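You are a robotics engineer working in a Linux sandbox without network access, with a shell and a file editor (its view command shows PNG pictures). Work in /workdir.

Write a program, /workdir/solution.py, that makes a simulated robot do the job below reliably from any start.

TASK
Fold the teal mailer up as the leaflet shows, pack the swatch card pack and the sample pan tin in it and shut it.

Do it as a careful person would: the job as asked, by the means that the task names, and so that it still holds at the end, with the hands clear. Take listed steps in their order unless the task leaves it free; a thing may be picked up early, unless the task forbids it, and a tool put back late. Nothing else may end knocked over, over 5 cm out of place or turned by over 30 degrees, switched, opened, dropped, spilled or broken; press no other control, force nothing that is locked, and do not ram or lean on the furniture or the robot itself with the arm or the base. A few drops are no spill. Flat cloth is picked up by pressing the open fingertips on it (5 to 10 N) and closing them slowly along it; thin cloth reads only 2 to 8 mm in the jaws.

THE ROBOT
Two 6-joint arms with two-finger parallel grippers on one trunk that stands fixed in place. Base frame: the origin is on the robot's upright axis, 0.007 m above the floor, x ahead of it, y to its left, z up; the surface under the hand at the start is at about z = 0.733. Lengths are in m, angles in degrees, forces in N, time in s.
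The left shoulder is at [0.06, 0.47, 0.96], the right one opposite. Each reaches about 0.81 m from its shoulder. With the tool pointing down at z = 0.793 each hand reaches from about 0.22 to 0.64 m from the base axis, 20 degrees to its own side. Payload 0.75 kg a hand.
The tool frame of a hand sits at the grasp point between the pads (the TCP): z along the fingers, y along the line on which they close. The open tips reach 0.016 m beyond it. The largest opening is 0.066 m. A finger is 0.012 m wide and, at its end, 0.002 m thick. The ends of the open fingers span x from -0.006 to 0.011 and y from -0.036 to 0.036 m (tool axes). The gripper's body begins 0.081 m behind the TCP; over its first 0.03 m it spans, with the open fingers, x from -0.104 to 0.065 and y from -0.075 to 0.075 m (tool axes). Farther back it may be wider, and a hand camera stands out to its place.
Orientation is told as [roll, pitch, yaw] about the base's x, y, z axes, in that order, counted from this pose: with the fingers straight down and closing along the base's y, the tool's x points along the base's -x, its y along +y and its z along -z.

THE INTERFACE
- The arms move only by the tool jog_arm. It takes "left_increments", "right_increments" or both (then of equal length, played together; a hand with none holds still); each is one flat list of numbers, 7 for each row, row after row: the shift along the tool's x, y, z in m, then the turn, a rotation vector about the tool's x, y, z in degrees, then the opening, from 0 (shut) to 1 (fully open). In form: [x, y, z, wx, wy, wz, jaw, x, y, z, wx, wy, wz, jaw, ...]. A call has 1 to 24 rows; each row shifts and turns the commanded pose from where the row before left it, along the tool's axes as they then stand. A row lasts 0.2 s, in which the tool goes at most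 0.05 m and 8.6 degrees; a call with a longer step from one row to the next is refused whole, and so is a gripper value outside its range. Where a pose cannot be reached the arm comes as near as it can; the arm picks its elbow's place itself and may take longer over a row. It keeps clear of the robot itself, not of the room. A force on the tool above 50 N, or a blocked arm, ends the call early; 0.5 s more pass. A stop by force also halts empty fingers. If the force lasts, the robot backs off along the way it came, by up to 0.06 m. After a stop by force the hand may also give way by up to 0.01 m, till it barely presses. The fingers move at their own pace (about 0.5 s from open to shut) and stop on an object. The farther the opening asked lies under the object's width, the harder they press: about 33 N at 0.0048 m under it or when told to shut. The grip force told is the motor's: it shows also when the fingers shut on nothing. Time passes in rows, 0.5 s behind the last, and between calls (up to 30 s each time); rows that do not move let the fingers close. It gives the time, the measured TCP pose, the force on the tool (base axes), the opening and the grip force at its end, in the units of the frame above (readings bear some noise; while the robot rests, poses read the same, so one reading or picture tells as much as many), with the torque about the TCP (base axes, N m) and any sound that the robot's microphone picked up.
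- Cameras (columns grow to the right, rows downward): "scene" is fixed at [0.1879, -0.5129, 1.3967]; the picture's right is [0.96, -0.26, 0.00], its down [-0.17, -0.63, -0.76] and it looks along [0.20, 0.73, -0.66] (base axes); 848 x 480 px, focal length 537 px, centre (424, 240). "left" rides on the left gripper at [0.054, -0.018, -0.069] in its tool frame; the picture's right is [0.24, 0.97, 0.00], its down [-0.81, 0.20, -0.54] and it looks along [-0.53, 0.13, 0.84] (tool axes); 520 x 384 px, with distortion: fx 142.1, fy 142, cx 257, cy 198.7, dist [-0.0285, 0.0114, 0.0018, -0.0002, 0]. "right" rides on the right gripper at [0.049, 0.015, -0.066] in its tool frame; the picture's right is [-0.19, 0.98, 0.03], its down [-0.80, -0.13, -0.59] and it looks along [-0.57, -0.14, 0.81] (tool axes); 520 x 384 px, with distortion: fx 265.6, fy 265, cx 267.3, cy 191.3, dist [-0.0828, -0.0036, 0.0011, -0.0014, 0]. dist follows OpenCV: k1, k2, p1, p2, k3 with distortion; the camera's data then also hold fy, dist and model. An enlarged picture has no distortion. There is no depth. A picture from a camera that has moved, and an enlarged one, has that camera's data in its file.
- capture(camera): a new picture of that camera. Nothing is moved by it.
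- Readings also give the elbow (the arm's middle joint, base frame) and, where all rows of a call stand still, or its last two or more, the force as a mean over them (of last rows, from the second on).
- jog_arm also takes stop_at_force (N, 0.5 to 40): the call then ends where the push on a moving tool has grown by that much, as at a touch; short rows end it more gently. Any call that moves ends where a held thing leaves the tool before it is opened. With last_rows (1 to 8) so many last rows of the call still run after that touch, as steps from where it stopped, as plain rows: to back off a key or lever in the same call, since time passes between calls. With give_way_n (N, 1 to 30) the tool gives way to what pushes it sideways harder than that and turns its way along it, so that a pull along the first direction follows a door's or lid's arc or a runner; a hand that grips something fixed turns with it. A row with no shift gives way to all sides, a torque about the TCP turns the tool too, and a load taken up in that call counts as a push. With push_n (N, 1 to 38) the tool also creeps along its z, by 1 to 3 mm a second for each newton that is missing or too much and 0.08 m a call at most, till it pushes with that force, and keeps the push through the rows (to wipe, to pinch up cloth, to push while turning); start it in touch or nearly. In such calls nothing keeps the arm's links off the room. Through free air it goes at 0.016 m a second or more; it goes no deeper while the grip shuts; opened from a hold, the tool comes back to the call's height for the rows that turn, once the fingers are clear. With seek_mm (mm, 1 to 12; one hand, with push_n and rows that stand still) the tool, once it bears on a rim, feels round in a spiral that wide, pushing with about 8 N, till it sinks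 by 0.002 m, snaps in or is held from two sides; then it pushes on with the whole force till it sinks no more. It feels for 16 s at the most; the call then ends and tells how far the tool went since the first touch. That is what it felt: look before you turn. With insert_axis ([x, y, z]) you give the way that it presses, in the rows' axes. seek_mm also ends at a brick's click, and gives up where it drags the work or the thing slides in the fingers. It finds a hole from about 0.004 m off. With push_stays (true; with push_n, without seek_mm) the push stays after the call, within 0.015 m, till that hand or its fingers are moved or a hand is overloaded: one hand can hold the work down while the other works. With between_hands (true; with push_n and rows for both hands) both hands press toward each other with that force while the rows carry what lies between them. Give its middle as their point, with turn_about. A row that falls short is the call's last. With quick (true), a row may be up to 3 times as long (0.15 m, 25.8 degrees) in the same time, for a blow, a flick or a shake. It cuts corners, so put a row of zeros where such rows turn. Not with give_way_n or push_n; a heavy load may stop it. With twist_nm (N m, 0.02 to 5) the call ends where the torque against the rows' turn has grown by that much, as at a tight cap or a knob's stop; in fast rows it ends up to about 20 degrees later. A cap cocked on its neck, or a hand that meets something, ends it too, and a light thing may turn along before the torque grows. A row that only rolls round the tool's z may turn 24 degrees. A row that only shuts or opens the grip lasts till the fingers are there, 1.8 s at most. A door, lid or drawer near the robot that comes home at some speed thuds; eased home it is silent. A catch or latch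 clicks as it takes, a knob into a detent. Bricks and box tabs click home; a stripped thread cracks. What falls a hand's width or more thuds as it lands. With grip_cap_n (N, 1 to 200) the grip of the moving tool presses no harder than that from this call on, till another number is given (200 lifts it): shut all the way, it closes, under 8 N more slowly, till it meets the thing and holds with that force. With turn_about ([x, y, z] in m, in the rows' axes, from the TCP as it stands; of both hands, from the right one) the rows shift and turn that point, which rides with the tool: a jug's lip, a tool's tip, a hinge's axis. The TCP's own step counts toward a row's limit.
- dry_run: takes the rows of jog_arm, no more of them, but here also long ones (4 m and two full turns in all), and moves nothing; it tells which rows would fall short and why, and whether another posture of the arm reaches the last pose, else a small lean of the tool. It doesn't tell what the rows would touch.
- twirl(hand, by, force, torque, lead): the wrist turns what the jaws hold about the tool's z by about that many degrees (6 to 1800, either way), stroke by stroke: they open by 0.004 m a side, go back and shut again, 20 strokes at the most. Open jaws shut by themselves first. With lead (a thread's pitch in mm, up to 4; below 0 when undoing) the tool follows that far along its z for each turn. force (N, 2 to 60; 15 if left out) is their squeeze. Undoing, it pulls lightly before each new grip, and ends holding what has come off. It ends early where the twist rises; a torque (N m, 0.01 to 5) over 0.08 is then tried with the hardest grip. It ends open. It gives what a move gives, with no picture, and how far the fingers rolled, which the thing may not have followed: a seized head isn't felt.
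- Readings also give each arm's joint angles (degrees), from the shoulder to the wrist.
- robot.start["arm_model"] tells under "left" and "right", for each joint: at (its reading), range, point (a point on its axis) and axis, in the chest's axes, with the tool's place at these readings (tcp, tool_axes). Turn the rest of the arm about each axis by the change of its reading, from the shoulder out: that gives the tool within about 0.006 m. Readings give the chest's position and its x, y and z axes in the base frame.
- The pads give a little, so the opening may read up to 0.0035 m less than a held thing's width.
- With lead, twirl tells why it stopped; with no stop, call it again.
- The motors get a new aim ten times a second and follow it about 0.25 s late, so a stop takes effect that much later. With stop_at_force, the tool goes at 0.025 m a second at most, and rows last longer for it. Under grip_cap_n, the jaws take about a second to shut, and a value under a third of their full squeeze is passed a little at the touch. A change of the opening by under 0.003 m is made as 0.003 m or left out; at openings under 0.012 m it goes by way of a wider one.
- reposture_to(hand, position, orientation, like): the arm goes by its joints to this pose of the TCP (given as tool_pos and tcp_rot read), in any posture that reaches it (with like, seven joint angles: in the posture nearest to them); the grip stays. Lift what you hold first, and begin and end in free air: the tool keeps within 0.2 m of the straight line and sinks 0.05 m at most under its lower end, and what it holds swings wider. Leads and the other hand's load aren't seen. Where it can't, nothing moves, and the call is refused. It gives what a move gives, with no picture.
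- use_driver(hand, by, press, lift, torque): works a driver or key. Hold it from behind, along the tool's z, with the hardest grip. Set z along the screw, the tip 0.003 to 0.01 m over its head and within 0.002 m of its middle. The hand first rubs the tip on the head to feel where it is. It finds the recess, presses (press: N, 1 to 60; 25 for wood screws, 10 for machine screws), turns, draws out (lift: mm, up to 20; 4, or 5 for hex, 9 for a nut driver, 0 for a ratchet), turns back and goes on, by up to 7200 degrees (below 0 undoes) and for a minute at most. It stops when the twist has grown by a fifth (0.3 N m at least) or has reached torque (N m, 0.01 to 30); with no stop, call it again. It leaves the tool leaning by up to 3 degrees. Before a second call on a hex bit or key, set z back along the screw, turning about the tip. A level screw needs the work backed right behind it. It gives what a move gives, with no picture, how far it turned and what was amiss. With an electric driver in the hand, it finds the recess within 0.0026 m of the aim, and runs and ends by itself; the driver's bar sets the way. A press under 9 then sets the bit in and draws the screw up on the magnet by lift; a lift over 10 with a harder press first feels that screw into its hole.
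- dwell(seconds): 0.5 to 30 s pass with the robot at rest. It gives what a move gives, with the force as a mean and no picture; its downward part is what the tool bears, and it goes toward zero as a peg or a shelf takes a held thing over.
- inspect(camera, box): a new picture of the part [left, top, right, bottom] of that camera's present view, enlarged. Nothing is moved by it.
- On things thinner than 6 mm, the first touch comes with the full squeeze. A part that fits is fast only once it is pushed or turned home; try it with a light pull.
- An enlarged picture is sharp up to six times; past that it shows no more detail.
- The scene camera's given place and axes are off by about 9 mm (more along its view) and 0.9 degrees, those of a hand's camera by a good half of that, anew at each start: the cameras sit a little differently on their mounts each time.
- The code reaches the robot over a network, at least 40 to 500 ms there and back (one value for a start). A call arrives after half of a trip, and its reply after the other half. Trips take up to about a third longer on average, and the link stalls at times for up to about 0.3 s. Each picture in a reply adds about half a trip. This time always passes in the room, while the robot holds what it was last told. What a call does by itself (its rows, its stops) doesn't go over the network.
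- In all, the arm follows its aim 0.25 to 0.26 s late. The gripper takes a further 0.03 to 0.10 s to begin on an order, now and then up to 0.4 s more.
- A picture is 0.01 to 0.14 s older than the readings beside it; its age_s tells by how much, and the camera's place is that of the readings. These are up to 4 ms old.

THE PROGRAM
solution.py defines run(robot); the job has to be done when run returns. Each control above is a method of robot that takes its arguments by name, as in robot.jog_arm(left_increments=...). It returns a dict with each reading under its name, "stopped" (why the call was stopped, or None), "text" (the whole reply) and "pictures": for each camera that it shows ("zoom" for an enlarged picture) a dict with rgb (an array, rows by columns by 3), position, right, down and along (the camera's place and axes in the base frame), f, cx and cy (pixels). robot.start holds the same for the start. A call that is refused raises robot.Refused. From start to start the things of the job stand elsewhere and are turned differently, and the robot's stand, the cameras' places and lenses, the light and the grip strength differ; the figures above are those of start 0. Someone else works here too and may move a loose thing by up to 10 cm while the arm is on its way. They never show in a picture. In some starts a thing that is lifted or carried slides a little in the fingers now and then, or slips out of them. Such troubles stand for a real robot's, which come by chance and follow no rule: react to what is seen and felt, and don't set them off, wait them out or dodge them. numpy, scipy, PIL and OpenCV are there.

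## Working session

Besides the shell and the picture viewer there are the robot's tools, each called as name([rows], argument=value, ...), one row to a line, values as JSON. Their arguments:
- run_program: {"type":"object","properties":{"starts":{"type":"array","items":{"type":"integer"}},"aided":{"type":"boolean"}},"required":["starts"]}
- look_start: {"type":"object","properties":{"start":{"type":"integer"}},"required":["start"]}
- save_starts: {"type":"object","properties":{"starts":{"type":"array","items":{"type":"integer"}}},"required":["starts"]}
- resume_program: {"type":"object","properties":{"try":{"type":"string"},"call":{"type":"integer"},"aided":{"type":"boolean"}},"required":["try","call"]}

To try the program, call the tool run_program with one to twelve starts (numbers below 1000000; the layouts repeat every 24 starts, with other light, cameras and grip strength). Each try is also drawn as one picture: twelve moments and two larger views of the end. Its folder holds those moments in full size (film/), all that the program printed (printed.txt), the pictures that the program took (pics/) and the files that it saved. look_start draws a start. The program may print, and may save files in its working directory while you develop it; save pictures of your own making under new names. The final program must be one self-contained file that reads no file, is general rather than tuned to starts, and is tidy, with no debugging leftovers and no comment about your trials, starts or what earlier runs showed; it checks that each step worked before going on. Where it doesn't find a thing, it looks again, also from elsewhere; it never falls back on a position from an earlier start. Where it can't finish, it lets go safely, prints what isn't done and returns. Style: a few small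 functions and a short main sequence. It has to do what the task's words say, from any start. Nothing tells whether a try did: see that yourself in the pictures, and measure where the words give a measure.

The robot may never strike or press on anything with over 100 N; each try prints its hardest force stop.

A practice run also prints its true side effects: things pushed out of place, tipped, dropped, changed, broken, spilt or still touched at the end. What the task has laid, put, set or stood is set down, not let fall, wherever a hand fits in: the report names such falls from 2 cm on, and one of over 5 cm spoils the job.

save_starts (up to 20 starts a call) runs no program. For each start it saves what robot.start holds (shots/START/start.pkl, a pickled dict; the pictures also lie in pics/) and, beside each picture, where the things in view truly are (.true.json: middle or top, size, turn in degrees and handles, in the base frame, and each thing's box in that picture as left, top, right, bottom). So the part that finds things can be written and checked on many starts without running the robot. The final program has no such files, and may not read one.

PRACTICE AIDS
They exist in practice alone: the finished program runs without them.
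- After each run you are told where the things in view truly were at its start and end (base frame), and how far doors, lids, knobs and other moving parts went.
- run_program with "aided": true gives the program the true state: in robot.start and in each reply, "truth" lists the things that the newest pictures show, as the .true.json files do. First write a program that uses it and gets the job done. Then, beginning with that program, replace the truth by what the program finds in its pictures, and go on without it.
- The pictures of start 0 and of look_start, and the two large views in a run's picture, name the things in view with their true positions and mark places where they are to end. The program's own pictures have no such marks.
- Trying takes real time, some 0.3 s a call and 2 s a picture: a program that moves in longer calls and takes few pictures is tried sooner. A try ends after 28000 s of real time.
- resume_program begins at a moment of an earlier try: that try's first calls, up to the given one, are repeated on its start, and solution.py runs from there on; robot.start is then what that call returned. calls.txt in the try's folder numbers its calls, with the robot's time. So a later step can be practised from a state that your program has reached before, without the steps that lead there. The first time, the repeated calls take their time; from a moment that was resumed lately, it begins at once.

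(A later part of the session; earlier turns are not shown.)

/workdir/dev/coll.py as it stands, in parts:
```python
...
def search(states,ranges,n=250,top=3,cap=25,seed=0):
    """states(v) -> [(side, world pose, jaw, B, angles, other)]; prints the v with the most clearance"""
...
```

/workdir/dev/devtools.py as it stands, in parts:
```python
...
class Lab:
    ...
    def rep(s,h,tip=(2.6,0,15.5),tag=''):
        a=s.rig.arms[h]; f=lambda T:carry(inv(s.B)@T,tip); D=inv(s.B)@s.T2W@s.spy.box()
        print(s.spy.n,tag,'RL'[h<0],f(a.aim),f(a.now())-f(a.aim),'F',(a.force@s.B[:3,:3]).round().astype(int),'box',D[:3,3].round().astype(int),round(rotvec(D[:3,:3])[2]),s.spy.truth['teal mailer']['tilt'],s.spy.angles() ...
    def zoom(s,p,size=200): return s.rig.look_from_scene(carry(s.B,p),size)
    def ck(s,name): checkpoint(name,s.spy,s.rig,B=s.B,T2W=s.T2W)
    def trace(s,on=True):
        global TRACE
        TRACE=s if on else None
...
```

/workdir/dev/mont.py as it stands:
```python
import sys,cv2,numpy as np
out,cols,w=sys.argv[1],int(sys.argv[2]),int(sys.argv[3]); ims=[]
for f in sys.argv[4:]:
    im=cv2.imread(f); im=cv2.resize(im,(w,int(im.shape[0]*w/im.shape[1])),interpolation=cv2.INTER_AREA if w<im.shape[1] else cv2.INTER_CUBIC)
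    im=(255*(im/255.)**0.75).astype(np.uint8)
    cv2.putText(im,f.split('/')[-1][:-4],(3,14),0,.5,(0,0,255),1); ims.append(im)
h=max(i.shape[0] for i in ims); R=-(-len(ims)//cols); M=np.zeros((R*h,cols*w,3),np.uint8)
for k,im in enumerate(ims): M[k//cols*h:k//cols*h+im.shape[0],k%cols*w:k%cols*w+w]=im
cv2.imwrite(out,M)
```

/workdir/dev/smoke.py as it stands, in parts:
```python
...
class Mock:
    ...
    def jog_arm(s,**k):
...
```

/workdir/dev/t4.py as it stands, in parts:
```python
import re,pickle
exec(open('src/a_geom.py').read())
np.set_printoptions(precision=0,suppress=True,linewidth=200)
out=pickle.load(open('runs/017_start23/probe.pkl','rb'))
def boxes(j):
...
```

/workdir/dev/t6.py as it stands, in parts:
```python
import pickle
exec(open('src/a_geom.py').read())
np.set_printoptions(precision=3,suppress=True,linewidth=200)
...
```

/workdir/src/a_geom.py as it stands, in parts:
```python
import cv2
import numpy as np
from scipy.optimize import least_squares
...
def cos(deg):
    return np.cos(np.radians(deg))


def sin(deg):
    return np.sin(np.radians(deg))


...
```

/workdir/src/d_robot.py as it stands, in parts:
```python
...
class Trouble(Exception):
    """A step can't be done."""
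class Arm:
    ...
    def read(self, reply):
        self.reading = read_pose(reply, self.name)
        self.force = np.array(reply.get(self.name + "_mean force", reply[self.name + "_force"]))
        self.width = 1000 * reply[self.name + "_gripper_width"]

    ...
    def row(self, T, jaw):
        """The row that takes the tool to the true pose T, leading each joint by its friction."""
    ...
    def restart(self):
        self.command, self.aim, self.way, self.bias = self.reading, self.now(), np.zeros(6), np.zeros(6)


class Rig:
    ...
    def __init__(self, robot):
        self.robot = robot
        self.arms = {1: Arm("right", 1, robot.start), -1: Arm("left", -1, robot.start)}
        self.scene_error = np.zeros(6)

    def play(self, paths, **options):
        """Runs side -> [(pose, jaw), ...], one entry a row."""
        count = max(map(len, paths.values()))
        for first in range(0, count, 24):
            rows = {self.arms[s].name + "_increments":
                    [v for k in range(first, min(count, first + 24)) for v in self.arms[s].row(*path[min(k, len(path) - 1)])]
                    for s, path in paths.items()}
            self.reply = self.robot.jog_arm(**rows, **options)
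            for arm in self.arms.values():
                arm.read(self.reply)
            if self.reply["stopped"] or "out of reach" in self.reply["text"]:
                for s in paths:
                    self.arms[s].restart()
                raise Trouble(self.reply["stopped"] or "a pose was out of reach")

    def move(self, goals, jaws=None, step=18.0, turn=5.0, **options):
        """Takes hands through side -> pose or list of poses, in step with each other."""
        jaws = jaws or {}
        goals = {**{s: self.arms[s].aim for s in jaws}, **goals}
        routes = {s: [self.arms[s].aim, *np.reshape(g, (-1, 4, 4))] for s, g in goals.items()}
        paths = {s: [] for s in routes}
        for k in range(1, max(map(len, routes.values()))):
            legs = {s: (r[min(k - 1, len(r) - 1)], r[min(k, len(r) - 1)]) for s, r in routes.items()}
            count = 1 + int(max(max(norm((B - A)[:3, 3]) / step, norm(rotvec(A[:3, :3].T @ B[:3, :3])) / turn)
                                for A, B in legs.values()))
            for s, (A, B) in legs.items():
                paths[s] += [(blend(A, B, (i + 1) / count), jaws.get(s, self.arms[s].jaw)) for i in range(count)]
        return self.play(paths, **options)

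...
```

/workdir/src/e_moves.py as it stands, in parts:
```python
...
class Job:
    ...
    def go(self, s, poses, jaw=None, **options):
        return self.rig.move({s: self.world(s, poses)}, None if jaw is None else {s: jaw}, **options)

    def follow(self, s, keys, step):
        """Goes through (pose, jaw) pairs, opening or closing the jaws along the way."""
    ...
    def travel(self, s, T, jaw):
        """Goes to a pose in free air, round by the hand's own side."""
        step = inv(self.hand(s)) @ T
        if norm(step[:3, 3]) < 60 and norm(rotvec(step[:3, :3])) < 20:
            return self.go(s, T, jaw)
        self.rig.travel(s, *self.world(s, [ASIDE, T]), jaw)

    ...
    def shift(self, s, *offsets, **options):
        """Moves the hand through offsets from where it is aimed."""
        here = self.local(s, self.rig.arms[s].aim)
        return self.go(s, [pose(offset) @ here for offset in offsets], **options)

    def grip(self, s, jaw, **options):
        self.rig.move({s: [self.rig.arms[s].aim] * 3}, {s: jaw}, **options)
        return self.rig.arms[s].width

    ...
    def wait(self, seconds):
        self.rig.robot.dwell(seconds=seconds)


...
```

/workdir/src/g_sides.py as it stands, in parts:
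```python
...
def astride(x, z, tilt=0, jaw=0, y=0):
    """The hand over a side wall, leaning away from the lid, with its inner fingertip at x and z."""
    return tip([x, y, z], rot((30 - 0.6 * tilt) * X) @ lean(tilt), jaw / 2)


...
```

```bash
cd /workdir; cat src/f_walls.py src/g_sides.py dev/devtools.py dev/tail.py dev/last_run.py mk.sh lg
```

```text
# ---------------------------------------------------------------- the front and back walls

END = {"front": -1, "back": 1}


def ear_grip(wall, angle, ear, slant, flip):
    """The hand's pose with a wall's ear between its fingers, which slant in from the ear's top corner."""
    R = tool([-cos(slant), -END[wall] * sin(slant), 0], flip * Z)
    name = wall + " ear", 1
    return panel_poses({wall: angle, name: ear})[name] @ tip([98, END[wall] * 90, CARD / 2], R)


def start_wall(job, wall):
    """Lifts a wall's ear off the table, pinches it and raises the wall by it."""
    def grip(a, ear):
        return ear_grip(wall, a, ear, slant, 1)

    y, (slant, angle, ear) = END[wall] * 90, {"back": (22, 82, 22), "front": (8, 60, 56)}[wall]
    lift_edge(job, 1, (80, END[wall] * 76), 47)
    R = grip(0, 50)[:3, :3]
    job.travel(1, tip([137, y, 40], R, -10), 20)
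    job.settle(1, tip([137, y, 5], R, -10))
    job.go(1, [tip([80 + r * cos(a), y, CARD / 2 + r * sin(a)], R, -10)
               for a, r in ((4, 40), (15, 36), (25, 30), (35, 24), (45, 18))], step=5)
    job.go(1, [grip(0, 50)] * 3, 0)
    job.go(1, [grip(a, np.interp(a, [10, angle], [50, ear])) for a in sweep(0, angle)], step=5, turn=3)
    job.wait(20)
    job.go(1, [grip(0.8 * angle, 15 + ear / 2), grip(0.57 * angle, 30)], step=5, turn=3)
    job.grip(1, 20)
    job.go(1, grip(0.57 * angle, 30) @ pose(-50 * Z))


def overbend_wall(job, wall, angle):
    """Cranks a raised wall over to an angle by its ear and holds it there, so that its crease takes a set."""
    def grip(a):
        return ear_grip(wall, a, np.interp(a, [now, max(105, now + 5), 130], [ear, -5, -22]), 37, -END[wall])

    now, ear = job.angles[wall], job.angles[wall + " ear", 1]
    job.travel(1, grip(now) @ pose(-50 * Z), 24)
    job.settle(1, grip(now))
    job.grip(1, 0)
    job.go(1, [grip(a) for a in sweep(now, 120)], step=5, turn=3)
    job.go(1, [grip(a) for a in sweep(120, angle)], step=5, turn=3)
    job.wait(30)
    job.go(1, grip(angle))
    job.go(1, [grip(a) for a in sweep(angle, 105)] + [ear_grip(wall, 90, -8, 37, -END[wall])], step=5, turn=3)
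    job.grip(1, 24)
    job.go(1, ear_grip(wall, 90, -8, 37, -END[wall]) @ pose(-50 * Z))


# ---------------------------------------------------------------- the ears and the side walls

def hold_flat(job, s):
    """Holds the mailer down by a flat side panel."""
    job.press(s, tip([128, 0, CARD], lean(42, 0, 90)), 8, 60)


def hold_front(job, s):
    """Pinches the front wall, sets it upright and presses the mailer down by it."""
    def at(angle, height):
        return panel_poses({"front": angle})["front"] @ tip([42, -51.5 - height, CARD / 2], tool([-1, 1, 0], Z))

    job.travel(s, at(job.angles["front"], 85), 36)
    job.settle(s, at(job.angles["front"], 40))
    job.grip(s, 0)
    job.go(s, at(88, 36))


def let_go(job, s):
    job.shift(s, 4 * Z)
    job.grip(s, max(30, job.rig.arms[s].jaw))
    job.shift(s, 45 * Z)


def fold_ear(job, s, wall, angle):
    """Sweeps an ear of an upright wall round to an angle with a fingertip, and holds it there."""
    def at(turn, gap=0.0, out=38):
        poses = panel_poses({wall: job.angles[wall], (wall + " ear", 1): turn})
        azimuth = 4 if e < 0 else np.interp(turn, [0, 100], [0, -22])
        return tip(carry(poses[wall + " ear", 1], [80 + out, e * 84, -gap]), lean(52, azimuth, 15 * e))

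    e, now = END[wall], job.angles[wall + " ear", s]
    job.travel(s, at(now, 18, 70) @ pose(-20 * Z), 0)
    job.go(s, at(now, 18))
    job.go(s, [at(turn, 2) for turn in sweep(now, angle)], step=8)
    job.wait(25)
    job.go(s, [at(turn, 2) for turn in sweep(angle, 55)], step=8)
    job.go(s, at(55, 2) @ pose(-45 * Z))


def stand_back_wall(job, s):
    """Pushes the back wall upright from behind."""
    def at(angle, gap=0.0):
        return tip(carry(panel_poses({"back": angle})["back"], [64, 100, -gap]), lean(62, 28, 214))

    job.travel(s, at(70, 22) @ pose(-75 * Z), 0)
    job.go(s, at(70, 22))
    job.go(s, [at(75), at(92), at(70, 22)], step=5)
    job.go(s, at(70, 22) @ pose(-75 * Z))


def astride(x, z, tilt=0, jaw=0, y=0):
    """The hand over a side wall, leaning away from the lid, with its inner fingertip at x and z."""
    return tip([x, y, z], rot((30 - 0.6 * tilt) * X) @ lean(tilt), jaw / 2)


def raise_side(job, s):
    """Lifts a side flap and pushes it up with the back of a finger until its outer wall stands."""
    lift_edge(job, s, (148.1, -27), 54.9)
    job.travel(s, astride(214, 45, 47), 0)
    job.settle(s, astride(213, 5, 47))
    job.go(s, [astride(83.3 + r * cos(a), r * sin(a), 47) for a, r in zip(sweep(2.6, 108), np.linspace(111, 94, 15))], step=5)
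    job.wait(20)
    job.go(s, [astride(110, 90, 47), astride(150, 65, 47)], step=8)


def roll_side(job, s):
    """Rolls a side wall over the ears and pinches it home."""
    def beyond_ridge(outer, gap):
        poses = panel_poses({("outer", 1): outer, ("top", 1): job.angles["top", s], ("inner", 1): job.angles["inner", s]})
        return astride(*carry(poses["inner", 1], [154, 0, -gap])[::2], 47)

    outer = job.angles["outer", s]
    job.settle(s, beyond_ridge(outer, 6))
    job.go(s, [beyond_ridge(a, 0) for a in sweep(outer, 90)], step=4)
    for key in ((76, 70, 47, 0), (70, 67, 47, 0), (68, 60, 47, 0), (68, 53, 47, 0)):
        job.follow(s, [(astride(*key), key[3])], step=2)
    job.wait(20)
    for key in ((68, 53, 47, 0), (72, 70, 47, 0), (100, 72, 47, 0), (112, 72, 47, 45), (85, 82, 47, 45), (58, 78, 42, 40), (50, 56, 18, 38), (56, 38, 4, 30), (74, 24, -2, 12)):
        job.follow(s, [(astride(*key), key[3])], step=4)
    job.grip(s, 0)


import pickle, os, time, json
np.set_printoptions(precision=1,suppress=True,linewidth=200)
SHORT={'front wall':'front','back wall':'back','lid':'lid','tuck flap':'tuck'}
for _n,_s in(('right',1),('left',-1)):
    for _a,_b in(('front ear','front ear'),('back ear','back ear'),('lid wing','wing'),('outer wall','outer'),('wall top','top'),('inner wall','inner')): SHORT[_n+' '+_a]=(_b,_s)
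def nm(k): return k if isinstance(k,str) else ('R' if k[1]>0 else 'L')+{'front ear':'fe','back ear':'be'}.get(k[0],k[0][:3])
class Spy:
    def __init__(s,robot):
        s._r=robot; s.start=robot.start; s.Refused=robot.Refused; s.truth={}; s.n=0; s.t=0; s.fresh=set(); s._note(robot.start)
    def _note(s,r):
        s.t=r.get('t',s.t)
        if r.get('truth'):
            s.fresh=set()
            for t in r['truth']:
                k=t['name'].replace('teal mailer ',''); k=SHORT.get(k,k); s.truth[k]=t; s.fresh.add(k)
    def __getattr__(s,name):
        def f(**k):
            r=getattr(s._r,name)(**k); s.n+=1; s._note(r)
            if name=='jog_arm':
                x=[l for l in r['text'].split('\n') if not l.startswith(('left_','right_','chest','t:')) and 'allow' not in l]
                if x:
                    s.warned=s.__dict__.get('warned',0)+1
                    if s.warned<4: print('  !!',s.n,' | '.join(x).replace('approached as far as the arm can','').replace('(1 is at the shoulder)','')[:170])
            return r
        return f
    def angles(s): return ' '.join(f"{nm(k)}={t['now']:.0f}{'' if k in s.fresh else '?'}" for k,t in sorted(s.truth.items(),key=lambda a:nm(a[0])) if 'now' in t and abs(t['now'])>.5)
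    def changes(s):
        old=s.__dict__.setdefault('shown',{}); out=[]
        for k,t in sorted(s.truth.items(),key=lambda a:nm(a[0])):
            if 'now' in t and abs(t['now']-old.get(k,0))>1.2: old[k]=t['now']; out.append(f"{nm(k)}={t['now']:.0f}")
        return ' '.join(out)
    def box(s):
        t=s.truth['teal mailer']; return pose(1000*np.array(t['centre'])-1.5*Z,rot(t['yaw']*Z))
class _P(pickle.Pickler):
    def persistent_id(s,o): return o.__name__ if isinstance(o,type) and globals().get(o.__name__) is o and o.__module__==__name__ else None
class _U(pickle.Unpickler):
    def persistent_load(s,n): return globals()[n]
def dump(o,path):
    with open(path,'wb') as f: _P(f).dump(o)
def load(path): return _U(open(path,'rb')).load()
def checkpoint(name,spy,rig,**kw):
    rig.move({s:a.aim for s,a in rig.arms.items()})
    r=rig.robot; rig.robot=None
    dump((rig,spy.n,spy.truth,kw),name+'.ck'); rig.robot=r
    print('CHECKPOINT',name,'call',spy.n,'t',spy.t)
def restore(path,spy):
    rig,spy.n,truth,kw=load('/workdir/runs/'+path+'.ck'); rig.robot=spy; spy.truth={**truth,**spy.truth}
    if type(spy._r).__name__=='Mock': spy._r.mock(rig)
    new=Rig(spy)
    for a,b in((rig,new),(rig.arms[1],new.arms[1]),(rig.arms[-1],new.arms[-1])):
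        for k,v in b.__dict__.items(): a.__dict__.setdefault(k,v)
    return rig,kw
VERBOSE=False
class Lab:
    def __init__(s,robot,ck=None):
        s.spy=Spy(robot)
        if ck: s.rig,kw=restore(ck,s.spy); s.__dict__.update(kw)
        else: s.rig=Rig(s.spy); s.B=survey(s.rig)
        if not hasattr(s,'T2W'): s.T2W=s.B@inv(s.spy.box())
        s.job=Job(s.rig,s.B); s.sync()
    def sync(s):
        B=s.T2W@s.spy.box(); B[2,3]=s.B[2,3]; s.job.frame=s.B=B
        s.job.angles.update({k:t['now'] for k,t in s.spy.truth.items() if 'now' in t})
    def at(s,p,R,tip=(2.6,0,15.5)): return s.B@pose(p,R)@pose(-np.array(tip))
    def rep(s,h,tip=(2.6,0,15.5),tag=''):
        a=s.rig.arms[h]; f=lambda T:carry(inv(s.B)@T,tip); D=inv(s.B)@s.T2W@s.spy.box()
        print(s.spy.n,tag,'RL'[h<0],f(a.aim),f(a.now())-f(a.aim),'F',(a.force@s.B[:3,:3]).round().astype(int),'box',D[:3,3].round().astype(int),round(rotvec(D[:3,:3])[2]),s.spy.truth['teal mailer']['tilt'],s.spy.angles())
    def zoom(s,p,size=200): return s.rig.look_from_scene(carry(s.B,p),size)
    def ck(s,name): checkpoint(name,s.spy,s.rig,B=s.B,T2W=s.T2W)
    def trace(s,on=True):
        global TRACE
        TRACE=s if on else None
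TRACE=None; TIP={1:(2.6,0,16),-1:(2.6,0,16)}
_play=Rig.play
def _traced(rig,paths,**o):
    L=TRACE; state=lambda:(L.T2W@L.spy.box(),{k:t['now'] for k,t in L.spy.truth.items() if 'now' in t})
    if L: before=state(); hands={h:(a.aim,a.jaw) for h,a in rig.arms.items()}
    ok=None
    try: _play(rig,paths,**o)
    except Trouble as e: ok=e
    if L:
        pickle.dump((L.spy.n,paths,hands,before,state()),open('moves.pkl','ab'))
        D=inv(L.B)@L.T2W@L.spy.box(); i=lambda v:' '.join(f'{x:.0f}' for x in v); out=f'{L.spy.n}'
        for h in paths:
            a=rig.arms[h]; f=lambda T:carry(inv(L.B)@T,TIP[h])
            out+=f" {'RL'[h<0]}({i(f(a.aim))}) e({i(f(a.now())-f(a.aim))}) F({i(a.force@L.B[:3,:3])}) w{a.width:.0f}"
        print(out,f"box({i(D[:3,3])} y{rotvec(D[:3,:3])[2]:.0f} t{L.spy.truth['teal mailer']['tilt']})",L.spy.changes(),file=open('log.txt','a'))
    if ok: raise ok
Rig.play=_traced
def note(*a): print('#',*a,file=open('log.txt','a'))
MOCK=False

_run=run
def run(robot):
    try: _run(robot)
    except (Trouble,robot.Refused) as e:
        import traceback; print('TROUBLE',str(e)[:70],[f'{f.name}:{f.lineno}' for f in traceback.extract_tb(e.__traceback__)[1:4]])
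        if MOCK: raise
def run(robot):
    L=Lab(robot,'034_start23/ears'); rig=L.rig; job=L.job; L.trace()
    stand_back_wall(job,-1); L.sync()
    raise_side(job,-1); L.zoom([-90,0,50],100); L.sync(); L.ck('raised')
    if MOCK: job.angles.update({('outer',-1):50,('inner',-1):40})
    f=job.follow
    def g(*a,**k): f(*a,**k); L.zoom([-90,0,50],100); note(L.spy.changes())
    job.follow=g
    roll_side(job,-1); L.rep(-1); job.wait(20); L.rep(-1); job.grip(-1,30); job.shift(-1,50*Z)
    L.rep(-1); job.shift(-1,150*X); L.zoom([0,0,30],250); L.ck('left')
#!/bin/bash
# usage: mk.sh <<EOF (run function) EOF ; mk.sh - reuses the last one
cd /workdir; [ "$1" = "-" ] || cat > dev/last_run.py
cat src/[a-y]_*.py dev/devtools.py dev/last_run.py dev/tail.py > solution.py; python3 -m py_compile solution.py && { [ -n "$NOSMOKE" ] || python3 dev/smoke.py; }
cat $(ls -d /workdir/runs/* | tail -1)/log.txt | sed "s/-0\([ )]\)/0\1/g"
```

```bash
cd /workdir; ./lg | tail -32; ls runs/038_start23 runs/038_start23/pics | head -60; ls view | tail -20
```

```text
225 L(-81 0 72) e(-1 1 0) F(-4 -8 2) w0 box(0 0 1 y0 t0) Lbe=90 Lout=90
226 L(-76 0 70) e(-3 2 1) F(-12 -10 7) w0 box(0 0 1 y0 t0) Lbe=92 Lfe=94 Linn=22 Ltop=19
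# Lfe=96
228 L(-70 0 67) e(-5 3 2) F(-12 -9 7) w0 box(0 1 1 y-1 t0) Lbe=97 Lfe=107 Ltop=42 Rfe=78
# 
230 L(-68 0 60) e(0 5 5) F(-7 -5 7) w0 box(1 2 1 y-1 t0) Lfe=106 Linn=24 Ltop=69
# 
232 L(-68 0 53) e(1 5 7) F(-5 -3 8) w0 box(1 1 1 y-1 t0) Lbe=94 Lfe=100 Ltop=89
# 
235 L(-68 0 53) e(1 4 6) F(-5 -4 7) w0 box(1 1 0 y-1 t0) Lfe=98 Rfe=77
# 
237 L(-72 0 70) e(0 2 0) F(4 7 -5) w0 box(1 1 1 y-1 t0) Lbe=88 Lfe=90 Linn=20 Lout=82 Ltop=60
# 
239 L(-100 0 72) e(0 1 0) F(4 7 -4) w0 box(1 1 1 y-1 t0) Lbe=84 Lout=59 Ltop=54
# 
241 L(-127 1 56) e(1 0 0) F(1 3 3) w45 box(1 1 0 y-1 t0) Lout=42 Ltop=61
# 
243 L(-100 1 66) e(-1 0 -2) F(-3 -4 -1) w45 box(1 1 1 y-1 t0) Lout=61 Ltop=58
# 
245 L(-73 1 65) e(-1 1 -1) F(-4 -5 2) w39 box(1 1 1 y-1 t0) Lbe=89 Linn=18 Lout=86 Ltop=53 back=83
# 
247 L(-68 2 50) e(1 2 1) F(-8 -6 3) w39 box(1 1 1 y-1 t0) Linn=24 Lout=90 Ltop=81
# 
249 L(-71 0 37) e(2 4 5) F(-8 -4 5) w30 box(1 1 0 y-1 t0) Lbe=92 Linn=44 Ltop=91
# 
251 L(-80 0 24) e(4 5 17) F(-14 -11 18) w16 box(1 1 0 y-1 t0) Lfe=92 Linn=70
# 
253 L(-80 0 24) e(4 5 17) F(-14 -11 19) w16 box(1 1 0 y-1 t0) 
255 L(-80 0 24) e(3 3 5) F(-6 -4 7) w30 box(1 1 0 y-1 t0) Lbe=89 Lfe=89 Linn=68 Ltop=92
256 L(-80 0 74) e(2 0 0) F(-2 -1 -4) w30 box(1 1 1 y-1 t0) Lbe=85 Linn=44 Lout=64 Ltop=60 Rfe=76
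257 L(-230 0 74) e(3 -2 1) F(6 5 -3) w30 box(1 1 1 y-1 t0) Linn=41 Lout=43 Ltop=54
259 R(42 -58 37) e(-2 5 6) F(4 -3 9) w3 L(-230 0 74) e(2 -2 1) F(6 5 -3) w30 box(1 1 1 y-1 t0) 
runs/038_start23:
calls.txt
film
film.png
left.ck
log.txt
moves.pkl
pics
printed.txt
raised.ck
solution.py

runs/038_start23/pics:
271_zoom.json
271_zoom.png
277_zoom.json
277_zoom.png
279_zoom.json
279_zoom.png
281_zoom.json
281_zoom.png
283_zoom.json
283_zoom.png
286_zoom.json
286_zoom.png
288_zoom.json
288_zoom.png
291_zoom.json
291_zoom.png
293_zoom.json
293_zoom.png
295_zoom.json
295_zoom.png
297_zoom.json
297_zoom.png
299_zoom.json
299_zoom.png
301_zoom.json
301_zoom.png
303_zoom.json
303_zoom.png
310_zoom.json
310_zoom.png
all0.png
all1.png
m.png
rect.png
```

View /workdir/start0/pics/000_scene.png

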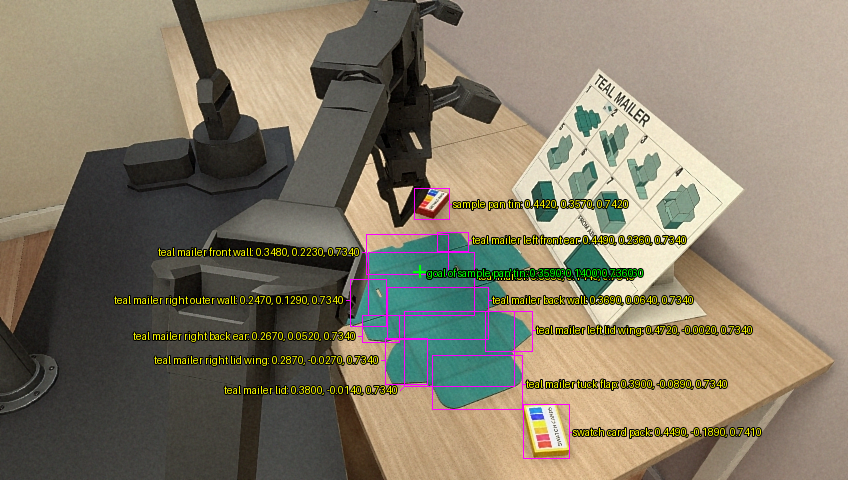

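```bash
cd /workdir; ./mk.sh <<'E'
def run(robot):
    L=Lab(robot,'038_start23/left'); rig=L.rig; job=L.job; L.trace(); s=-1
    def arc(th,r=38,cz=63):
        x,z=77.5-r*cos(th)-1.5*sin(th), cz-r*sin(th)+1.5*cos(th)
        tilt=np.interp(th,[0,50],[25,0]); jaw=(86-x)/cos(tilt)
        return astride(x,z,tilt,jaw),jaw
    job.travel(s,astride(95,85,40,55),55)
    job.follow(s,[(astride(70,85,40,55),55),(astride(43,78,35,52),52)],step=5)
    for ths in ((0,10,20),(30,40,50),(60,70),(80,),(90,)):
        job.follow(s,[arc(t) for t in ths],step=3)
    L.zoom([-80,0,30],100)
    for cz in (60,57,54):
        job.follow(s,[arc(90,cz=cz)],step=2)
    job.grip(s,0); L.zoom([-80,0,30],100)
    job.wait(5); job.grip(s,20); job.grip(s,30); job.shift(s,60*Z); L.zoom([-80,0,30],100); L.rep(s)
E
```

```text
smoke ok 16 []
```

resume_program(try="038_start23", call=259, aided=true)

```text
start 23: the program ran to its end; ended at 931 s after 19 calls; force stops 0; side effects: post box front is still touched; post box right front ear is still touched; picture: runs/039_start23/film.png
truly, at the start (base frame, m): teal mailer middle [0.37, 0.098, 0.749], turned -97.0 degrees; swatch card pack middle [0.332, -0.267, 0.756], turned 110.0 degrees; teal mailer inside top [0.374, 0.097, 0.751], turned -97.0 degrees; sample pan tin middle [0.589, 0.262, 0.758], turned -125.0 degrees; teal mailer right inner wall middle [0.349, -0.077, 0.749], turned to -0.0 degrees (shut 90.0, open 0.0); teal mailer right wall top middle [0.353, -0.046, 0.749], turned to -0.0 degrees (shut 90.0, open 0.0); teal mailer right outer wall middle [0.357, -0.014, 0.749], turned to -0.0 degrees (shut 90.0, open 0.0); teal mailer right front ear middle [0.279, 0.005, 0.749], turned to -0.0 degrees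 (shut 90.0, open 0.0); teal mailer right back ear middle [0.436, -0.013, 0.749], turned to 0.0 degrees (shut 90.0, open 0.0); teal mailer right lid wing middle [0.518, -0.013, 0.749], turned to 0.0 degrees (shut 90.0, open 0.0); teal mailer left front ear middle [0.303, 0.209, 0.749], turned to -0.0 degrees (shut 90.0, open 0.0); teal mailer front wall middle [0.29, 0.107, 0.749], turned to -0.0 degrees (shut 90.0, open 0.0); teal mailer back wall middle [0.45, 0.088, 0.749], turned to -0.0 degrees (shut 90.0, open 0.0); teal mailer left outer wall middle [0.383, 0.21, 0.749], turned to -0.0 degrees (shut 90.0, open 0.0); teal mailer left wall top middle [0.387, 0.242, 0.749], turned to -0.0 degrees (shut 90.0, open 0.0); teal mailer left inner wall middle [0.391, 0.273, 0.749], turned to -0.0 degrees (shut 90.0, open 0.0)
truly, at the end (base frame, m): teal mailer middle [0.401, 0.016, 0.75], turned -93.0 degrees; swatch card pack middle [0.332, -0.267, 0.756], turned 110.0 degrees; teal mailer inside top [0.405, 0.016, 0.751], turned -93.0 degrees; sample pan tin middle [0.589, 0.262, 0.758], turned -125.0 degrees; teal mailer left inner wall middle [0.405, 0.105, 0.809], turned to 58.9 degrees (shut 90.0, open 0.0); teal mailer right front ear middle [0.366, -0.068, 0.778], turned to 75.1 degrees (shut 90.0, open 0.0); teal mailer left wall top middle [0.407, 0.133, 0.799], turned to 54.0 degrees (shut 90.0, open 0.0); teal mailer front wall middle [0.348, 0.018, 0.778], turned to 87.5 degrees (shut 90.0, open 0.0); teal mailer left front ear middle [0.375, 0.097, 0.778], turned to 89.3 degrees (shut 90.0, open 0.0); teal mailer left outer wall middle [0.406, 0.117, 0.773], turned to 52.4 degrees (shut 90.0, open 0.0); teal mailer left back ear middle [0.437, 0.096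, 0.78], turned to 84.1 degrees (shut 90.0, open 0.0); teal mailer left lid wing middle [0.47, 0.106, 0.857], turned to 0.0 degrees (shut 90.0, open 0.0); teal mailer right back ear middle [0.43, -0.068, 0.779], turned to 82.9 degrees (shut 90.0, open 0.0); teal mailer right outer wall middle [0.396, -0.097, 0.75], turned to 0.9 degrees (shut 90.0, open 0.0); teal mailer lid middle [0.466, 0.013, 0.857], turned to -0.6 degrees (shut 90.0, open 0.0); teal mailer right wall top middle [0.394, -0.129, 0.75], turned to 0.4 degrees (shut 90.0, open 0.0)
truly, parts that move: teal mailer right inner wall turns from 90 (shut) to 0 (open) degrees: -0 at the start, -0 to 0.2 on the way, 0.2 at the end; teal mailer right wall top turns from 90 (shut) to 0 (open) degrees: -0 at the start, -0 to 0.4 on the way, 0.4 at the end; teal mailer right outer wall turns from 90 (shut) to 0 (open) degrees: -0 at the start, -0 to 1 on the way, 0.9 at the end; teal mailer right front ear turns from 90 (shut) to 0 (open) degrees: -0 at the start, -0 to 81.1 on the way, 75.1 at the end; teal mailer right back ear turns from 90 (shut) to 0 (open) degrees: 0 at the start, 0 to 82.9 on the way, 82.9 at the end; teal mailer right lid wing turns from 90 (shut) to 0 (open) degrees: 0 at the start, 0 to 0 on the way, 0 at the end; teal mailer left front ear turns from 90 (shut) to 0 (open) degrees: -0 at the start, -0 to 107.4 on the way, 89.3 at the end; teal mailer front wall turns from 90 (shut) to 0 (open) degrees: -0 at the start, -0 to 88.4 on the way, 87.5 at the end
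278  L [-81.   -0.3  76.4] [-0.3  0.6  0.3] F [-1 -1 -4] box [-1  0  1] 0 0 Lbe=84 Lfe=89 Linn=59 Lout=52 Ltop=54 Rbe=83 Rfe=75 Rout=1 back=83? front=88 lid=-1
```

```bash
cd /workdir; ./lg
```

```text
261 L(-116 2 67) e(-2 -2 -2) F(-1 1 2) w55 box(0 0 1 y0 t0) Lbe=84 Lfe=89 Linn=41 Lout=43 Ltop=54 Rbe=83 Rfe=76 back=84 front=88
262 L(-64 2 63) e(-1 0 0) F(-6 -7 4) w52 box(-1 0 0 y0 t0) Lbe=89 Lout=88
263 L(-64 2 46) e(-2 -1 -1) F(-7 -5 2) w46 box(-1 0 1 y0 t0) Linn=47 Ltop=68
264 L(-69 0 35) e(0 0 1) F(-7 -5 4) w33 box(-1 0 0 y0 t0) Linn=58 Lout=90 Ltop=84
265 L(-75 0 28) e(0 1 2) F(2 2 6) w22 box(-1 0 0 y0 t0) Linn=71 Ltop=89
266 L(-78 0 26) e(1 1 4) F(5 2 6) w18 box(-1 0 0 y0 t0) Linn=80 Ltop=85
267 L(-81 0 25) e(3 0 5) F(10 6 -2) w16 box(-1 0 0 y0 t0) Linn=88 Ltop=80
269 L(-81 0 22) e(3 1 8) F(-1 -3 12) w14 box(-1 0 0 y0 t0) Linn=97 Ltop=74
270 L(-81 0 19) e(3 1 11) F(-3 -6 17) w14 box(-1 0 0 y0 t0) 
271 L(-81 0 16) e(3 1 14) F(-11 -12 22) w14 box(-1 0 0 y0 t0) 
272 L(-81 0 16) e(3 1 14) F(-9 -12 24) w14 box(-1 0 0 y0 t0) Lbe=91 Lfe=93 Linn=98 Ltop=73
275 L(-81 0 16) e(2 0 3) F(1 -1 8) w20 box(-1 0 0 y0 t0) Lbe=89 Lfe=89 Linn=93 Ltop=77
276 L(-81 0 16) e(2 0 3) F(0 0 0) w30 box(-1 0 1 y0 t0) 
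277 L(-81 0 76) e(0 1 0) F(-1 -1 -4) w30 box(-1 0 1 y0 t0) Lbe=84 Linn=59 Lout=52 Ltop=54
```

```bash
cd /workdir; python3 dev/mont.py view/m.png 3 600 runs/039_start23/pics/*zoom.png; grep = runs/036_start23/log.txt | tail -14
```

```text
209 L(-149 -27 43) e(-8 4 2) F(-11 -5 1) w66 box(2 1 1 y-1 t0) Linn=27 Ltop=14
211 L(-173 -27 50) e(1 1 2) F(5 7 -4) w66 box(2 1 1 y-1 t0) Linn=15 Ltop=0 Rfe=80
216 L(-183 -0 35) e(-4 1 -2) F(-5 -1 -4) w0 box(2 2 1 y-1 t0) Linn=28 Lout=3 Ltop=9
218 L(-157 0 65) e(-3 1 0) F(-3 -1 -4) w0 box(2 2 1 y-2 t0) Linn=40 Lout=17 Ltop=14 back=84
220 L(-129 0 81) e(-3 1 -1) F(-4 -1 -5) w0 box(2 2 1 y-2 t0) Linn=54 Lout=30
222 L(-108 0 81) e(-3 1 0) F(-6 -5 4) w20 box(2 2 1 y-2 t0) Linn=57 Lout=51 Ltop=12
224 L(-91 2 69) e(-0 1 1) F(-6 -7 3) w50 box(2 2 1 y-2 t0) Lbe=86 Linn=66 Lout=69
226 L(-72 3 60) e(-0 -0 0) F(-6 -7 4) w50 box(2 2 1 y-2 t0) Lbe=88 Linn=81 Lout=83
228 L(-67 2 49) e(-0 -0 1) F(-6 -7 3) w41 box(2 2 1 y-2 t0) Linn=104 Lout=88
230 L(-71 0 35) e(1 1 2) F(-7 -4 3) w27 box(2 2 1 y-2 t0) Lbe=90 Linn=137 Lout=90 Ltop=10
232 L(-80 -0 28) e(6 0 7) F(-6 -4 9) w17 box(2 1 1 y-1 t0) Linn=134 Ltop=26
234 L(-80 -0 28) e(4 1 7) F(-7 -7 11) w13 box(2 1 0 y-1 t0) Linn=130 Ltop=39
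236 L(-80 -0 28) e(2 1 3) F(-3 -3 5) w30 box(2 1 1 y-1 t0) Linn=114 Ltop=48 Rfe=78
237 L(-80 -0 78) e(1 -1 -1) F(-3 -2 -5) w30 box(2 1 1 y-1 t0) Lbe=84 Linn=77 Lout=52 Ltop=34
```

View /workdir/view/m.png

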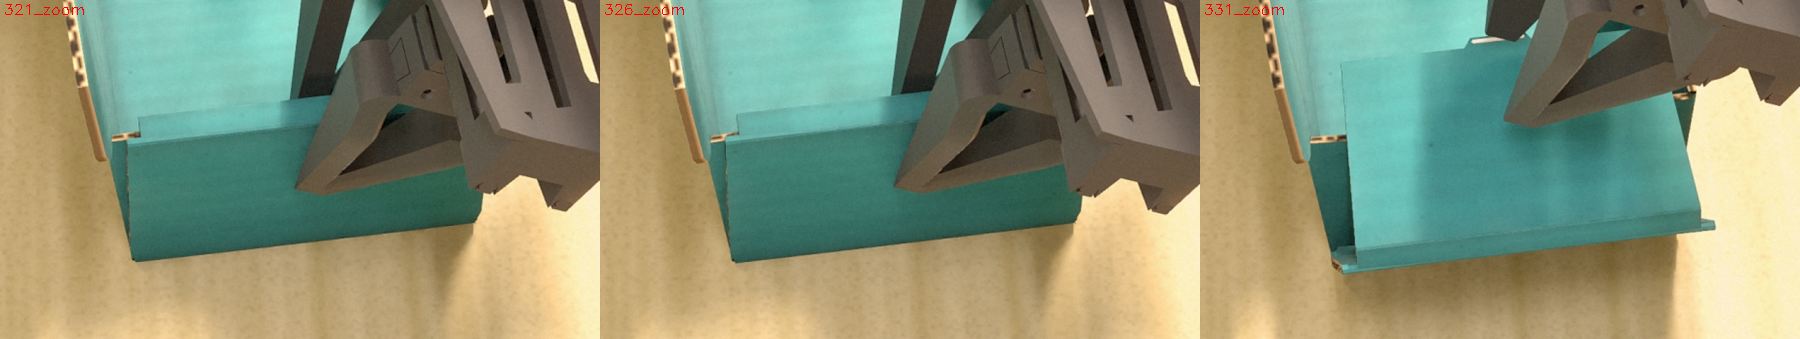

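```bash
cd /workdir; ./mk.sh <<'E'
def run(robot):
    L=Lab(robot,'038_start23/left'); rig=L.rig; job=L.job; L.trace(); s=-1
    def arc(th,r=38,dz=0,dt=0):
        cz=np.interp(th,[0,80],[63,71])+dz
        x,z=77.5-r*cos(th)-1.5*sin(th), cz-r*sin(th)+1.5*cos(th)
        tilt=np.interp(th,[0,50],[25,0])+dt; jaw=(86-x)/cos(tilt)
        return astride(x,z,tilt,jaw),jaw
    job.travel(s,astride(95,85,40,55),55)
    job.follow(s,[(astride(70,85,40,55),55),(astride(43,78,35,52),52)],step=5)
    for ths in ((0,10,20),(30,40,50),(60,70),(80,),(90,)):
        job.follow(s,[arc(t) for t in ths],step=3)
    job.grip(s,0)
    for dz,dt in ((3,0),(6,0),(6,10),(0,-5)):
        job.go(s,arc(90,dz=dz,dt=dt)[0],step=2,turn=2)
    L.zoom([-80,0,30],100)
    job.wait(5); job.grip(s,20); job.grip(s,30); job.shift(s,60*Z); L.zoom([-80,0,30],100); L.rep(s); L.ck('left')
E
```

```text
smoke ok 18 []
```

resume_program(try="038_start23", call=259, aided=true)

```text
start 23: the program ran to its end; ended at 911 s after 6 calls; force stops 0; side effects: post box front is still touched; post box left side is still touched; post box left inner is still touched; post box right front ear is still touched; picture: runs/040_start23/film.png
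truly, at the start (base frame, m): teal mailer middle [0.37, 0.098, 0.749], turned -97.0 degrees; swatch card pack middle [0.332, -0.267, 0.756], turned 110.0 degrees; teal mailer inside top [0.374, 0.097, 0.751], turned -97.0 degrees; sample pan tin middle [0.589, 0.262, 0.758], turned -125.0 degrees; teal mailer right inner wall middle [0.349, -0.077, 0.749], turned to -0.0 degrees (shut 90.0, open 0.0); teal mailer right wall top middle [0.353, -0.046, 0.749], turned to -0.0 degrees (shut 90.0, open 0.0); teal mailer right outer wall middle [0.357, -0.014, 0.749], turned to -0.0 degrees (shut 90.0, open 0.0); teal mailer right front ear middle [0.279, 0.005, 0.749], turned to -0.0 degrees (shut 90.0, open 0.0); teal mailer right back ear middle [0.436, -0.013, 0.749], turned to 0.0 degrees (shut 90.0, open 0.0); teal mailer right lid wing middle [0.518, -0.013, 0.749], turned to 0.0 degrees (shut 90.0, open 0.0); teal mailer left front ear middle [0.303, 0.209, 0.749], turned to -0.0 degrees (shut 90.0, open 0.0); teal mailer front wall middle [0.29, 0.107, 0.749], turned to -0.0 degrees (shut 90.0, open 0.0); teal mailer back wall middle [0.45, 0.088, 0.749], turned to -0.0 degrees (shut 90.0, open 0.0); teal mailer left outer wall middle [0.383, 0.21, 0.749], turned to -0.0 degrees (shut 90.0, open 0.0); teal mailer left wall top middle [0.387, 0.242, 0.749], turned to -0.0 degrees (shut 90.0, open 0.0); teal mailer left inner wall middle [0.391, 0.273, 0.749], turned to -0.0 degrees (shut 90.0, open 0.0)
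truly, at the end (base frame, m): teal mailer middle [0.401, 0.016, 0.749], turned -93.0 degrees; swatch card pack middle [0.332, -0.267, 0.756], turned 110.0 degrees; teal mailer inside top [0.405, 0.015, 0.751], turned -93.0 degrees; sample pan tin middle [0.589, 0.262, 0.758], turned -125.0 degrees; teal mailer left wall top middle [0.405, 0.095, 0.808], turned to 88.7 degrees (shut 90.0, open 0.0); teal mailer left inner wall middle [0.404, 0.08, 0.782], turned to 67.6 degrees (shut 90.0, open 0.0); teal mailer left outer wall middle [0.405, 0.099, 0.779], turned to 90.3 degrees (shut 90.0, open 0.0); teal mailer left front ear middle [0.375, 0.097, 0.778], turned to 90.1 degrees (shut 90.0, open 0.0); teal mailer left back ear middle [0.437, 0.094, 0.779], turned to 89.8 degrees (shut 90.0, open 0.0); teal mailer front wall middle [0.349, 0.018, 0.778], turned to 87.6 degrees (shut 90.0, open 0.0); teal mailer right back ear middle [0.43, -0.069, 0.779], turned to 82.9 degrees (shut 90.0, open 0.0); teal mailer left lid wing middle [0.47, 0.105, 0.857], turned to 0.0 degrees (shut 90.0, open 0.0); teal mailer right outer wall middle [0.396, -0.097, 0.75], turned to 0.8 degrees (shut 90.0, open 0.0); teal mailer back wall middle [0.456, 0.013, 0.778], turned to 83.4 degrees (shut 90.0, open 0.0); teal mailer right wall top middle [0.394, -0.129, 0.75], turned to 0.4 degrees (shut 90.0, open 0.0); teal mailer lid middle [0.466, 0.012, 0.857], turned to -0.6 degrees (shut 90.0, open 0.0)
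truly, parts that move: teal mailer right inner wall turns from 90 (shut) to 0 (open) degrees: -0 at the start, -0 to 0.2 on the way, 0.2 at the end; teal mailer right wall top turns from 90 (shut) to 0 (open) degrees: -0 at the start, -0 to 0.4 on the way, 0.4 at the end; teal mailer right outer wall turns from 90 (shut) to 0 (open) degrees: -0 at the start, -0 to 0.8 on the way, 0.8 at the end; teal mailer right front ear turns from 90 (shut) to 0 (open) degrees: -0 at the start, -0 to 76.1 on the way, 75.5 at the end; teal mailer right back ear turns from 90 (shut) to 0 (open) degrees: 0 at the start, 0 to 82.9 on the way, 82.9 at the end; teal mailer right lid wing turns from 90 (shut) to 0 (open) degrees: 0 at the start, 0 to 0 on the way, 0 at the end; teal mailer left front ear turns from 90 (shut) to 0 (open) degrees: -0 at the start, -0 to 90.1 on the way, 90.1 at the end; teal mailer front wall turns from 90 (shut) to 0 (open) degrees: -0 at the start, -0 to 87.6 on the way, 87.6 at the end
  !! 265 stopped in row 4 (left hand): the held thing left the tool; the commanded pose is now the measured one
TROUBLE stopped in row 4 (left hand): the held thing left the tool; the comman ['run:852', 'follow:568', '_traced:838']
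```

```bash
cd /workdir; ./lg
```

```text
261 L(-116 2 67) e(-2 -2 -2) F(-1 1 2) w55 box(0 0 1 y0 t0) Lbe=84 Lfe=89 Linn=41 Lout=43 Ltop=54 Rbe=83 Rfe=76 back=84 front=88
262 L(-64 2 63) e(-1 0 0) F(-6 -7 4) w52 box(-1 0 0 y0 t0) Lbe=89 Lout=88
263 L(-64 2 48) e(-1 -1 -1) F(-7 -5 2) w46 box(-1 0 1 y0 t0) Linn=47 Ltop=67
264 L(-69 0 40) e(-1 0 0) F(-8 -5 4) w34 box(-1 0 0 y0 t0) Linn=57 Ltop=80
265 L(-75 0 36) e(0 0 0) F(-2 -2 1) w22 box(-1 0 0 y0 t0) Linn=68 Lout=90 Ltop=89
```

```bash
cd /workdir; python3 - <<'E'
s=open('src/d_robot.py').read()
old=s[s.index("        count = max(map(len, paths.values()))\n        for first"):s.index("    def move(self, goals")]
new='''        count, first = max(map(len, paths.values())), 0
        while first < count:
            rows = {self.arms[s].name + "_increments":
                    [v for k in range(first, min(count, first + 24)) for v in self.arms[s].row(*path[min(k, len(path) - 1)])]
                    for s, path in paths.items()}
            self.reply = self.robot.jog_arm(**rows, **options)
            for arm in self.arms.values():
                arm.read(self.reply)
            stop = self.reply["stopped"] or "out of reach" in self.reply["text"] and "a pose was out of reach"
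            if stop:
                for s in paths:
                    self.arms[s].restart()
                if self.carrying or "left the tool" not in stop:
                    raise Trouble(stop)
            first += int(re.search(r"row (\\d+)", stop)[1]) if stop else 24

'''
s=s.replace(old,new).replace("        self.scene_error = np.zeros(6)\n","        self.scene_error = np.zeros(6)\n        self.carrying = False\n",1)
open('src/d_robot.py','w').write(s)
s=open('src/a_geom.py').read().replace("import cv2\n","import re\n\nimport cv2\n",1); open('src/a_geom.py','w').write(s)
s=open('dev/last_run.py').read()
s=s.replace("r=38,dz","r=46,dz").replace("[63,71]","[63,64]").replace("(astride(43,78,35,52),52)","(astride(35,78,35,60),60)")
open('dev/last_run.py','w').write(s)
E
./mk.sh -
```

```text
smoke ok 18 []
```

resume_program(try="038_start23", call=259, aided=true)

```text
start 23: the program ran to its end; ended at 935 s after 20 calls; force stops 0; side effects: post box front is still touched; post box right front ear is still touched; picture: runs/041_start23/film.png
truly, at the start (base frame, m): teal mailer middle [0.37, 0.098, 0.749], turned -97.0 degrees; swatch card pack middle [0.332, -0.267, 0.756], turned 110.0 degrees; teal mailer inside top [0.374, 0.097, 0.751], turned -97.0 degrees; sample pan tin middle [0.589, 0.262, 0.758], turned -125.0 degrees; teal mailer right inner wall middle [0.349, -0.077, 0.749], turned to -0.0 degrees (shut 90.0, open 0.0); teal mailer right wall top middle [0.353, -0.046, 0.749], turned to -0.0 degrees (shut 90.0, open 0.0); teal mailer right outer wall middle [0.357, -0.014, 0.749], turned to -0.0 degrees (shut 90.0, open 0.0); teal mailer right front ear middle [0.279, 0.005, 0.749], turned to -0.0 degrees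 (shut 90.0, open 0.0); teal mailer right back ear middle [0.436, -0.013, 0.749], turned to 0.0 degrees (shut 90.0, open 0.0); teal mailer right lid wing middle [0.518, -0.013, 0.749], turned to 0.0 degrees (shut 90.0, open 0.0); teal mailer left front ear middle [0.303, 0.209, 0.749], turned to -0.0 degrees (shut 90.0, open 0.0); teal mailer front wall middle [0.29, 0.107, 0.749], turned to -0.0 degrees (shut 90.0, open 0.0); teal mailer back wall middle [0.45, 0.088, 0.749], turned to -0.0 degrees (shut 90.0, open 0.0); teal mailer left outer wall middle [0.383, 0.21, 0.749], turned to -0.0 degrees (shut 90.0, open 0.0); teal mailer left wall top middle [0.387, 0.242, 0.749], turned to -0.0 degrees (shut 90.0, open 0.0); teal mailer left inner wall middle [0.391, 0.273, 0.749], turned to -0.0 degrees (shut 90.0, open 0.0)
truly, at the end (base frame, m): teal mailer middle [0.401, 0.017, 0.75], turned -93.0 degrees; swatch card pack middle [0.332, -0.267, 0.756], turned 110.0 degrees; teal mailer inside top [0.405, 0.017, 0.751], turned -93.0 degrees; sample pan tin middle [0.589, 0.262, 0.758], turned -125.0 degrees; teal mailer left inner wall middle [0.406, 0.107, 0.808], turned to 63.9 degrees (shut 90.0, open 0.0); teal mailer right front ear middle [0.366, -0.067, 0.778], turned to 74.1 degrees (shut 90.0, open 0.0); teal mailer left wall top middle [0.407, 0.135, 0.799], turned to 52.0 degrees (shut 90.0, open 0.0); teal mailer front wall middle [0.349, 0.02, 0.778], turned to 87.6 degrees (shut 90.0, open 0.0); teal mailer left front ear middle [0.375, 0.099, 0.778], turned to 89.3 degrees (shut 90.0, open 0.0); teal mailer left outer wall middle [0.406, 0.118, 0.773], turned to 52.4 degrees (shut 90.0, open 0.0); teal mailer left back ear middle [0.438, 0.098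, 0.78], turned to 84.1 degrees (shut 90.0, open 0.0); teal mailer left lid wing middle [0.471, 0.107, 0.857], turned to 0.0 degrees (shut 90.0, open 0.0); teal mailer right back ear middle [0.43, -0.067, 0.78], turned to 82.9 degrees (shut 90.0, open 0.0); teal mailer right outer wall middle [0.396, -0.095, 0.75], turned to 0.9 degrees (shut 90.0, open 0.0); teal mailer lid middle [0.466, 0.014, 0.857], turned to -0.6 degrees (shut 90.0, open 0.0); teal mailer right wall top middle [0.394, -0.127, 0.75], turned to 0.4 degrees (shut 90.0, open 0.0)
truly, parts that move: teal mailer right inner wall turns from 90 (shut) to 0 (open) degrees: -0 at the start, -0 to 0.2 on the way, 0.2 at the end; teal mailer right wall top turns from 90 (shut) to 0 (open) degrees: -0 at the start, -0 to 0.4 on the way, 0.4 at the end; teal mailer right outer wall turns from 90 (shut) to 0 (open) degrees: -0 at the start, -0 to 1 on the way, 0.9 at the end; teal mailer right front ear turns from 90 (shut) to 0 (open) degrees: -0 at the start, -0 to 76.1 on the way, 74.1 at the end; teal mailer right back ear turns from 90 (shut) to 0 (open) degrees: 0 at the start, 0 to 82.9 on the way, 82.9 at the end; teal mailer right lid wing turns from 90 (shut) to 0 (open) degrees: 0 at the start, 0 to 0 on the way, 0 at the end; teal mailer left front ear turns from 90 (shut) to 0 (open) degrees: -0 at the start, -0 to 90.1 on the way, 89.3 at the end; teal mailer front wall turns from 90 (shut) to 0 (open) degrees: -0 at the start, -0 to 88 on the way, 87.6 at the end
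278  L [-81.   -0.5  78.8] [ 0.1 -2.5 -1.5] F [-2 -1 -5] box [-2  0  1] 0 0 Lbe=84 Lfe=89 Linn=64 Lout=52 Ltop=52 Rbe=83 Rfe=74 Rout=1 back=83? front=88 lid=-1
CHECKPOINT left call 279 t 934.8
```

```bash
cd /workdir; ./lg
```

```text
261 L(-116 2 67) e(-2 -2 -2) F(-1 1 2) w55 box(0 0 1 y0 t0) Lbe=84 Lfe=89 Linn=41 Lout=43 Ltop=54 Rbe=83 Rfe=76 back=84 front=88
262 L(-60 3 61) e(-1 1 -1) F(-7 -7 4) w61 box(-1 0 0 y0 t0) Lbe=90 Lout=90
263 L(-60 3 42) e(-1 -1 0) F(-7 -5 2) w55 box(-1 0 1 y0 t0) Linn=47 Lout=87 Ltop=67
264 L(-66 0 29) e(0 1 1) F(-8 -5 5) w38 box(-1 0 0 y0 t0) Linn=58 Lout=90 Ltop=83
265 L(-73 0 21) e(0 1 2) F(2 2 5) w25 box(-1 0 0 y0 t0) Linn=71 Ltop=88
266 L(-77 0 19) e(1 1 4) F(6 3 3) w20 box(-1 0 0 y0 t0) Linn=82 Ltop=84
267 L(-81 0 18) e(1 1 5) F(4 3 0) w10 box(-1 0 0 y0 t0) Linn=108 Ltop=70
268 L(-81 0 18) e(0 1 5) F(5 3 1) w8 box(-1 0 1 y0 t0) Ltop=71
269 L(-81 0 21) e(0 1 2) F(5 6 -6) w8 box(-1 0 0 y0 t0) 
270 L(-81 0 24) e(-1 0 -1) F(8 6 -8) w8 box(-1 0 0 y0 t0) 
271 L(-81 0 23) e(0 3 2) F(12 8 -6) w11 box(-2 1 2 y0 t1) Linn=117 Ltop=61 Rfe=75
272 L(-81 0 18) e(-2 2 5) F(-14 -8 13) w9 box(-2 0 1 y0 t0) Linn=111 Ltop=69
275 L(-81 0 18) e(-1 2 4) F(-7 -3 7) w20 box(-2 0 1 y0 t0) Linn=102 Ltop=71
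276 L(-81 0 18) e(-2 2 3) F(-7 -2 6) w29 box(-2 0 1 y0 t0) Linn=97 Lout=89
277 L(-81 0 78) e(0 -2 -1) F(-2 -1 -5) w30 box(-2 0 1 y0 t0) Lbe=84 Linn=64 Lout=52 Ltop=52
279 R(42 -58 37) e(-5 5 6) F(2 -1 10) w3 L(-81 0 78) e(0 -3 -1) F(-2 -1 -5) w30 box(-2 0 1 y0 t0) 
```

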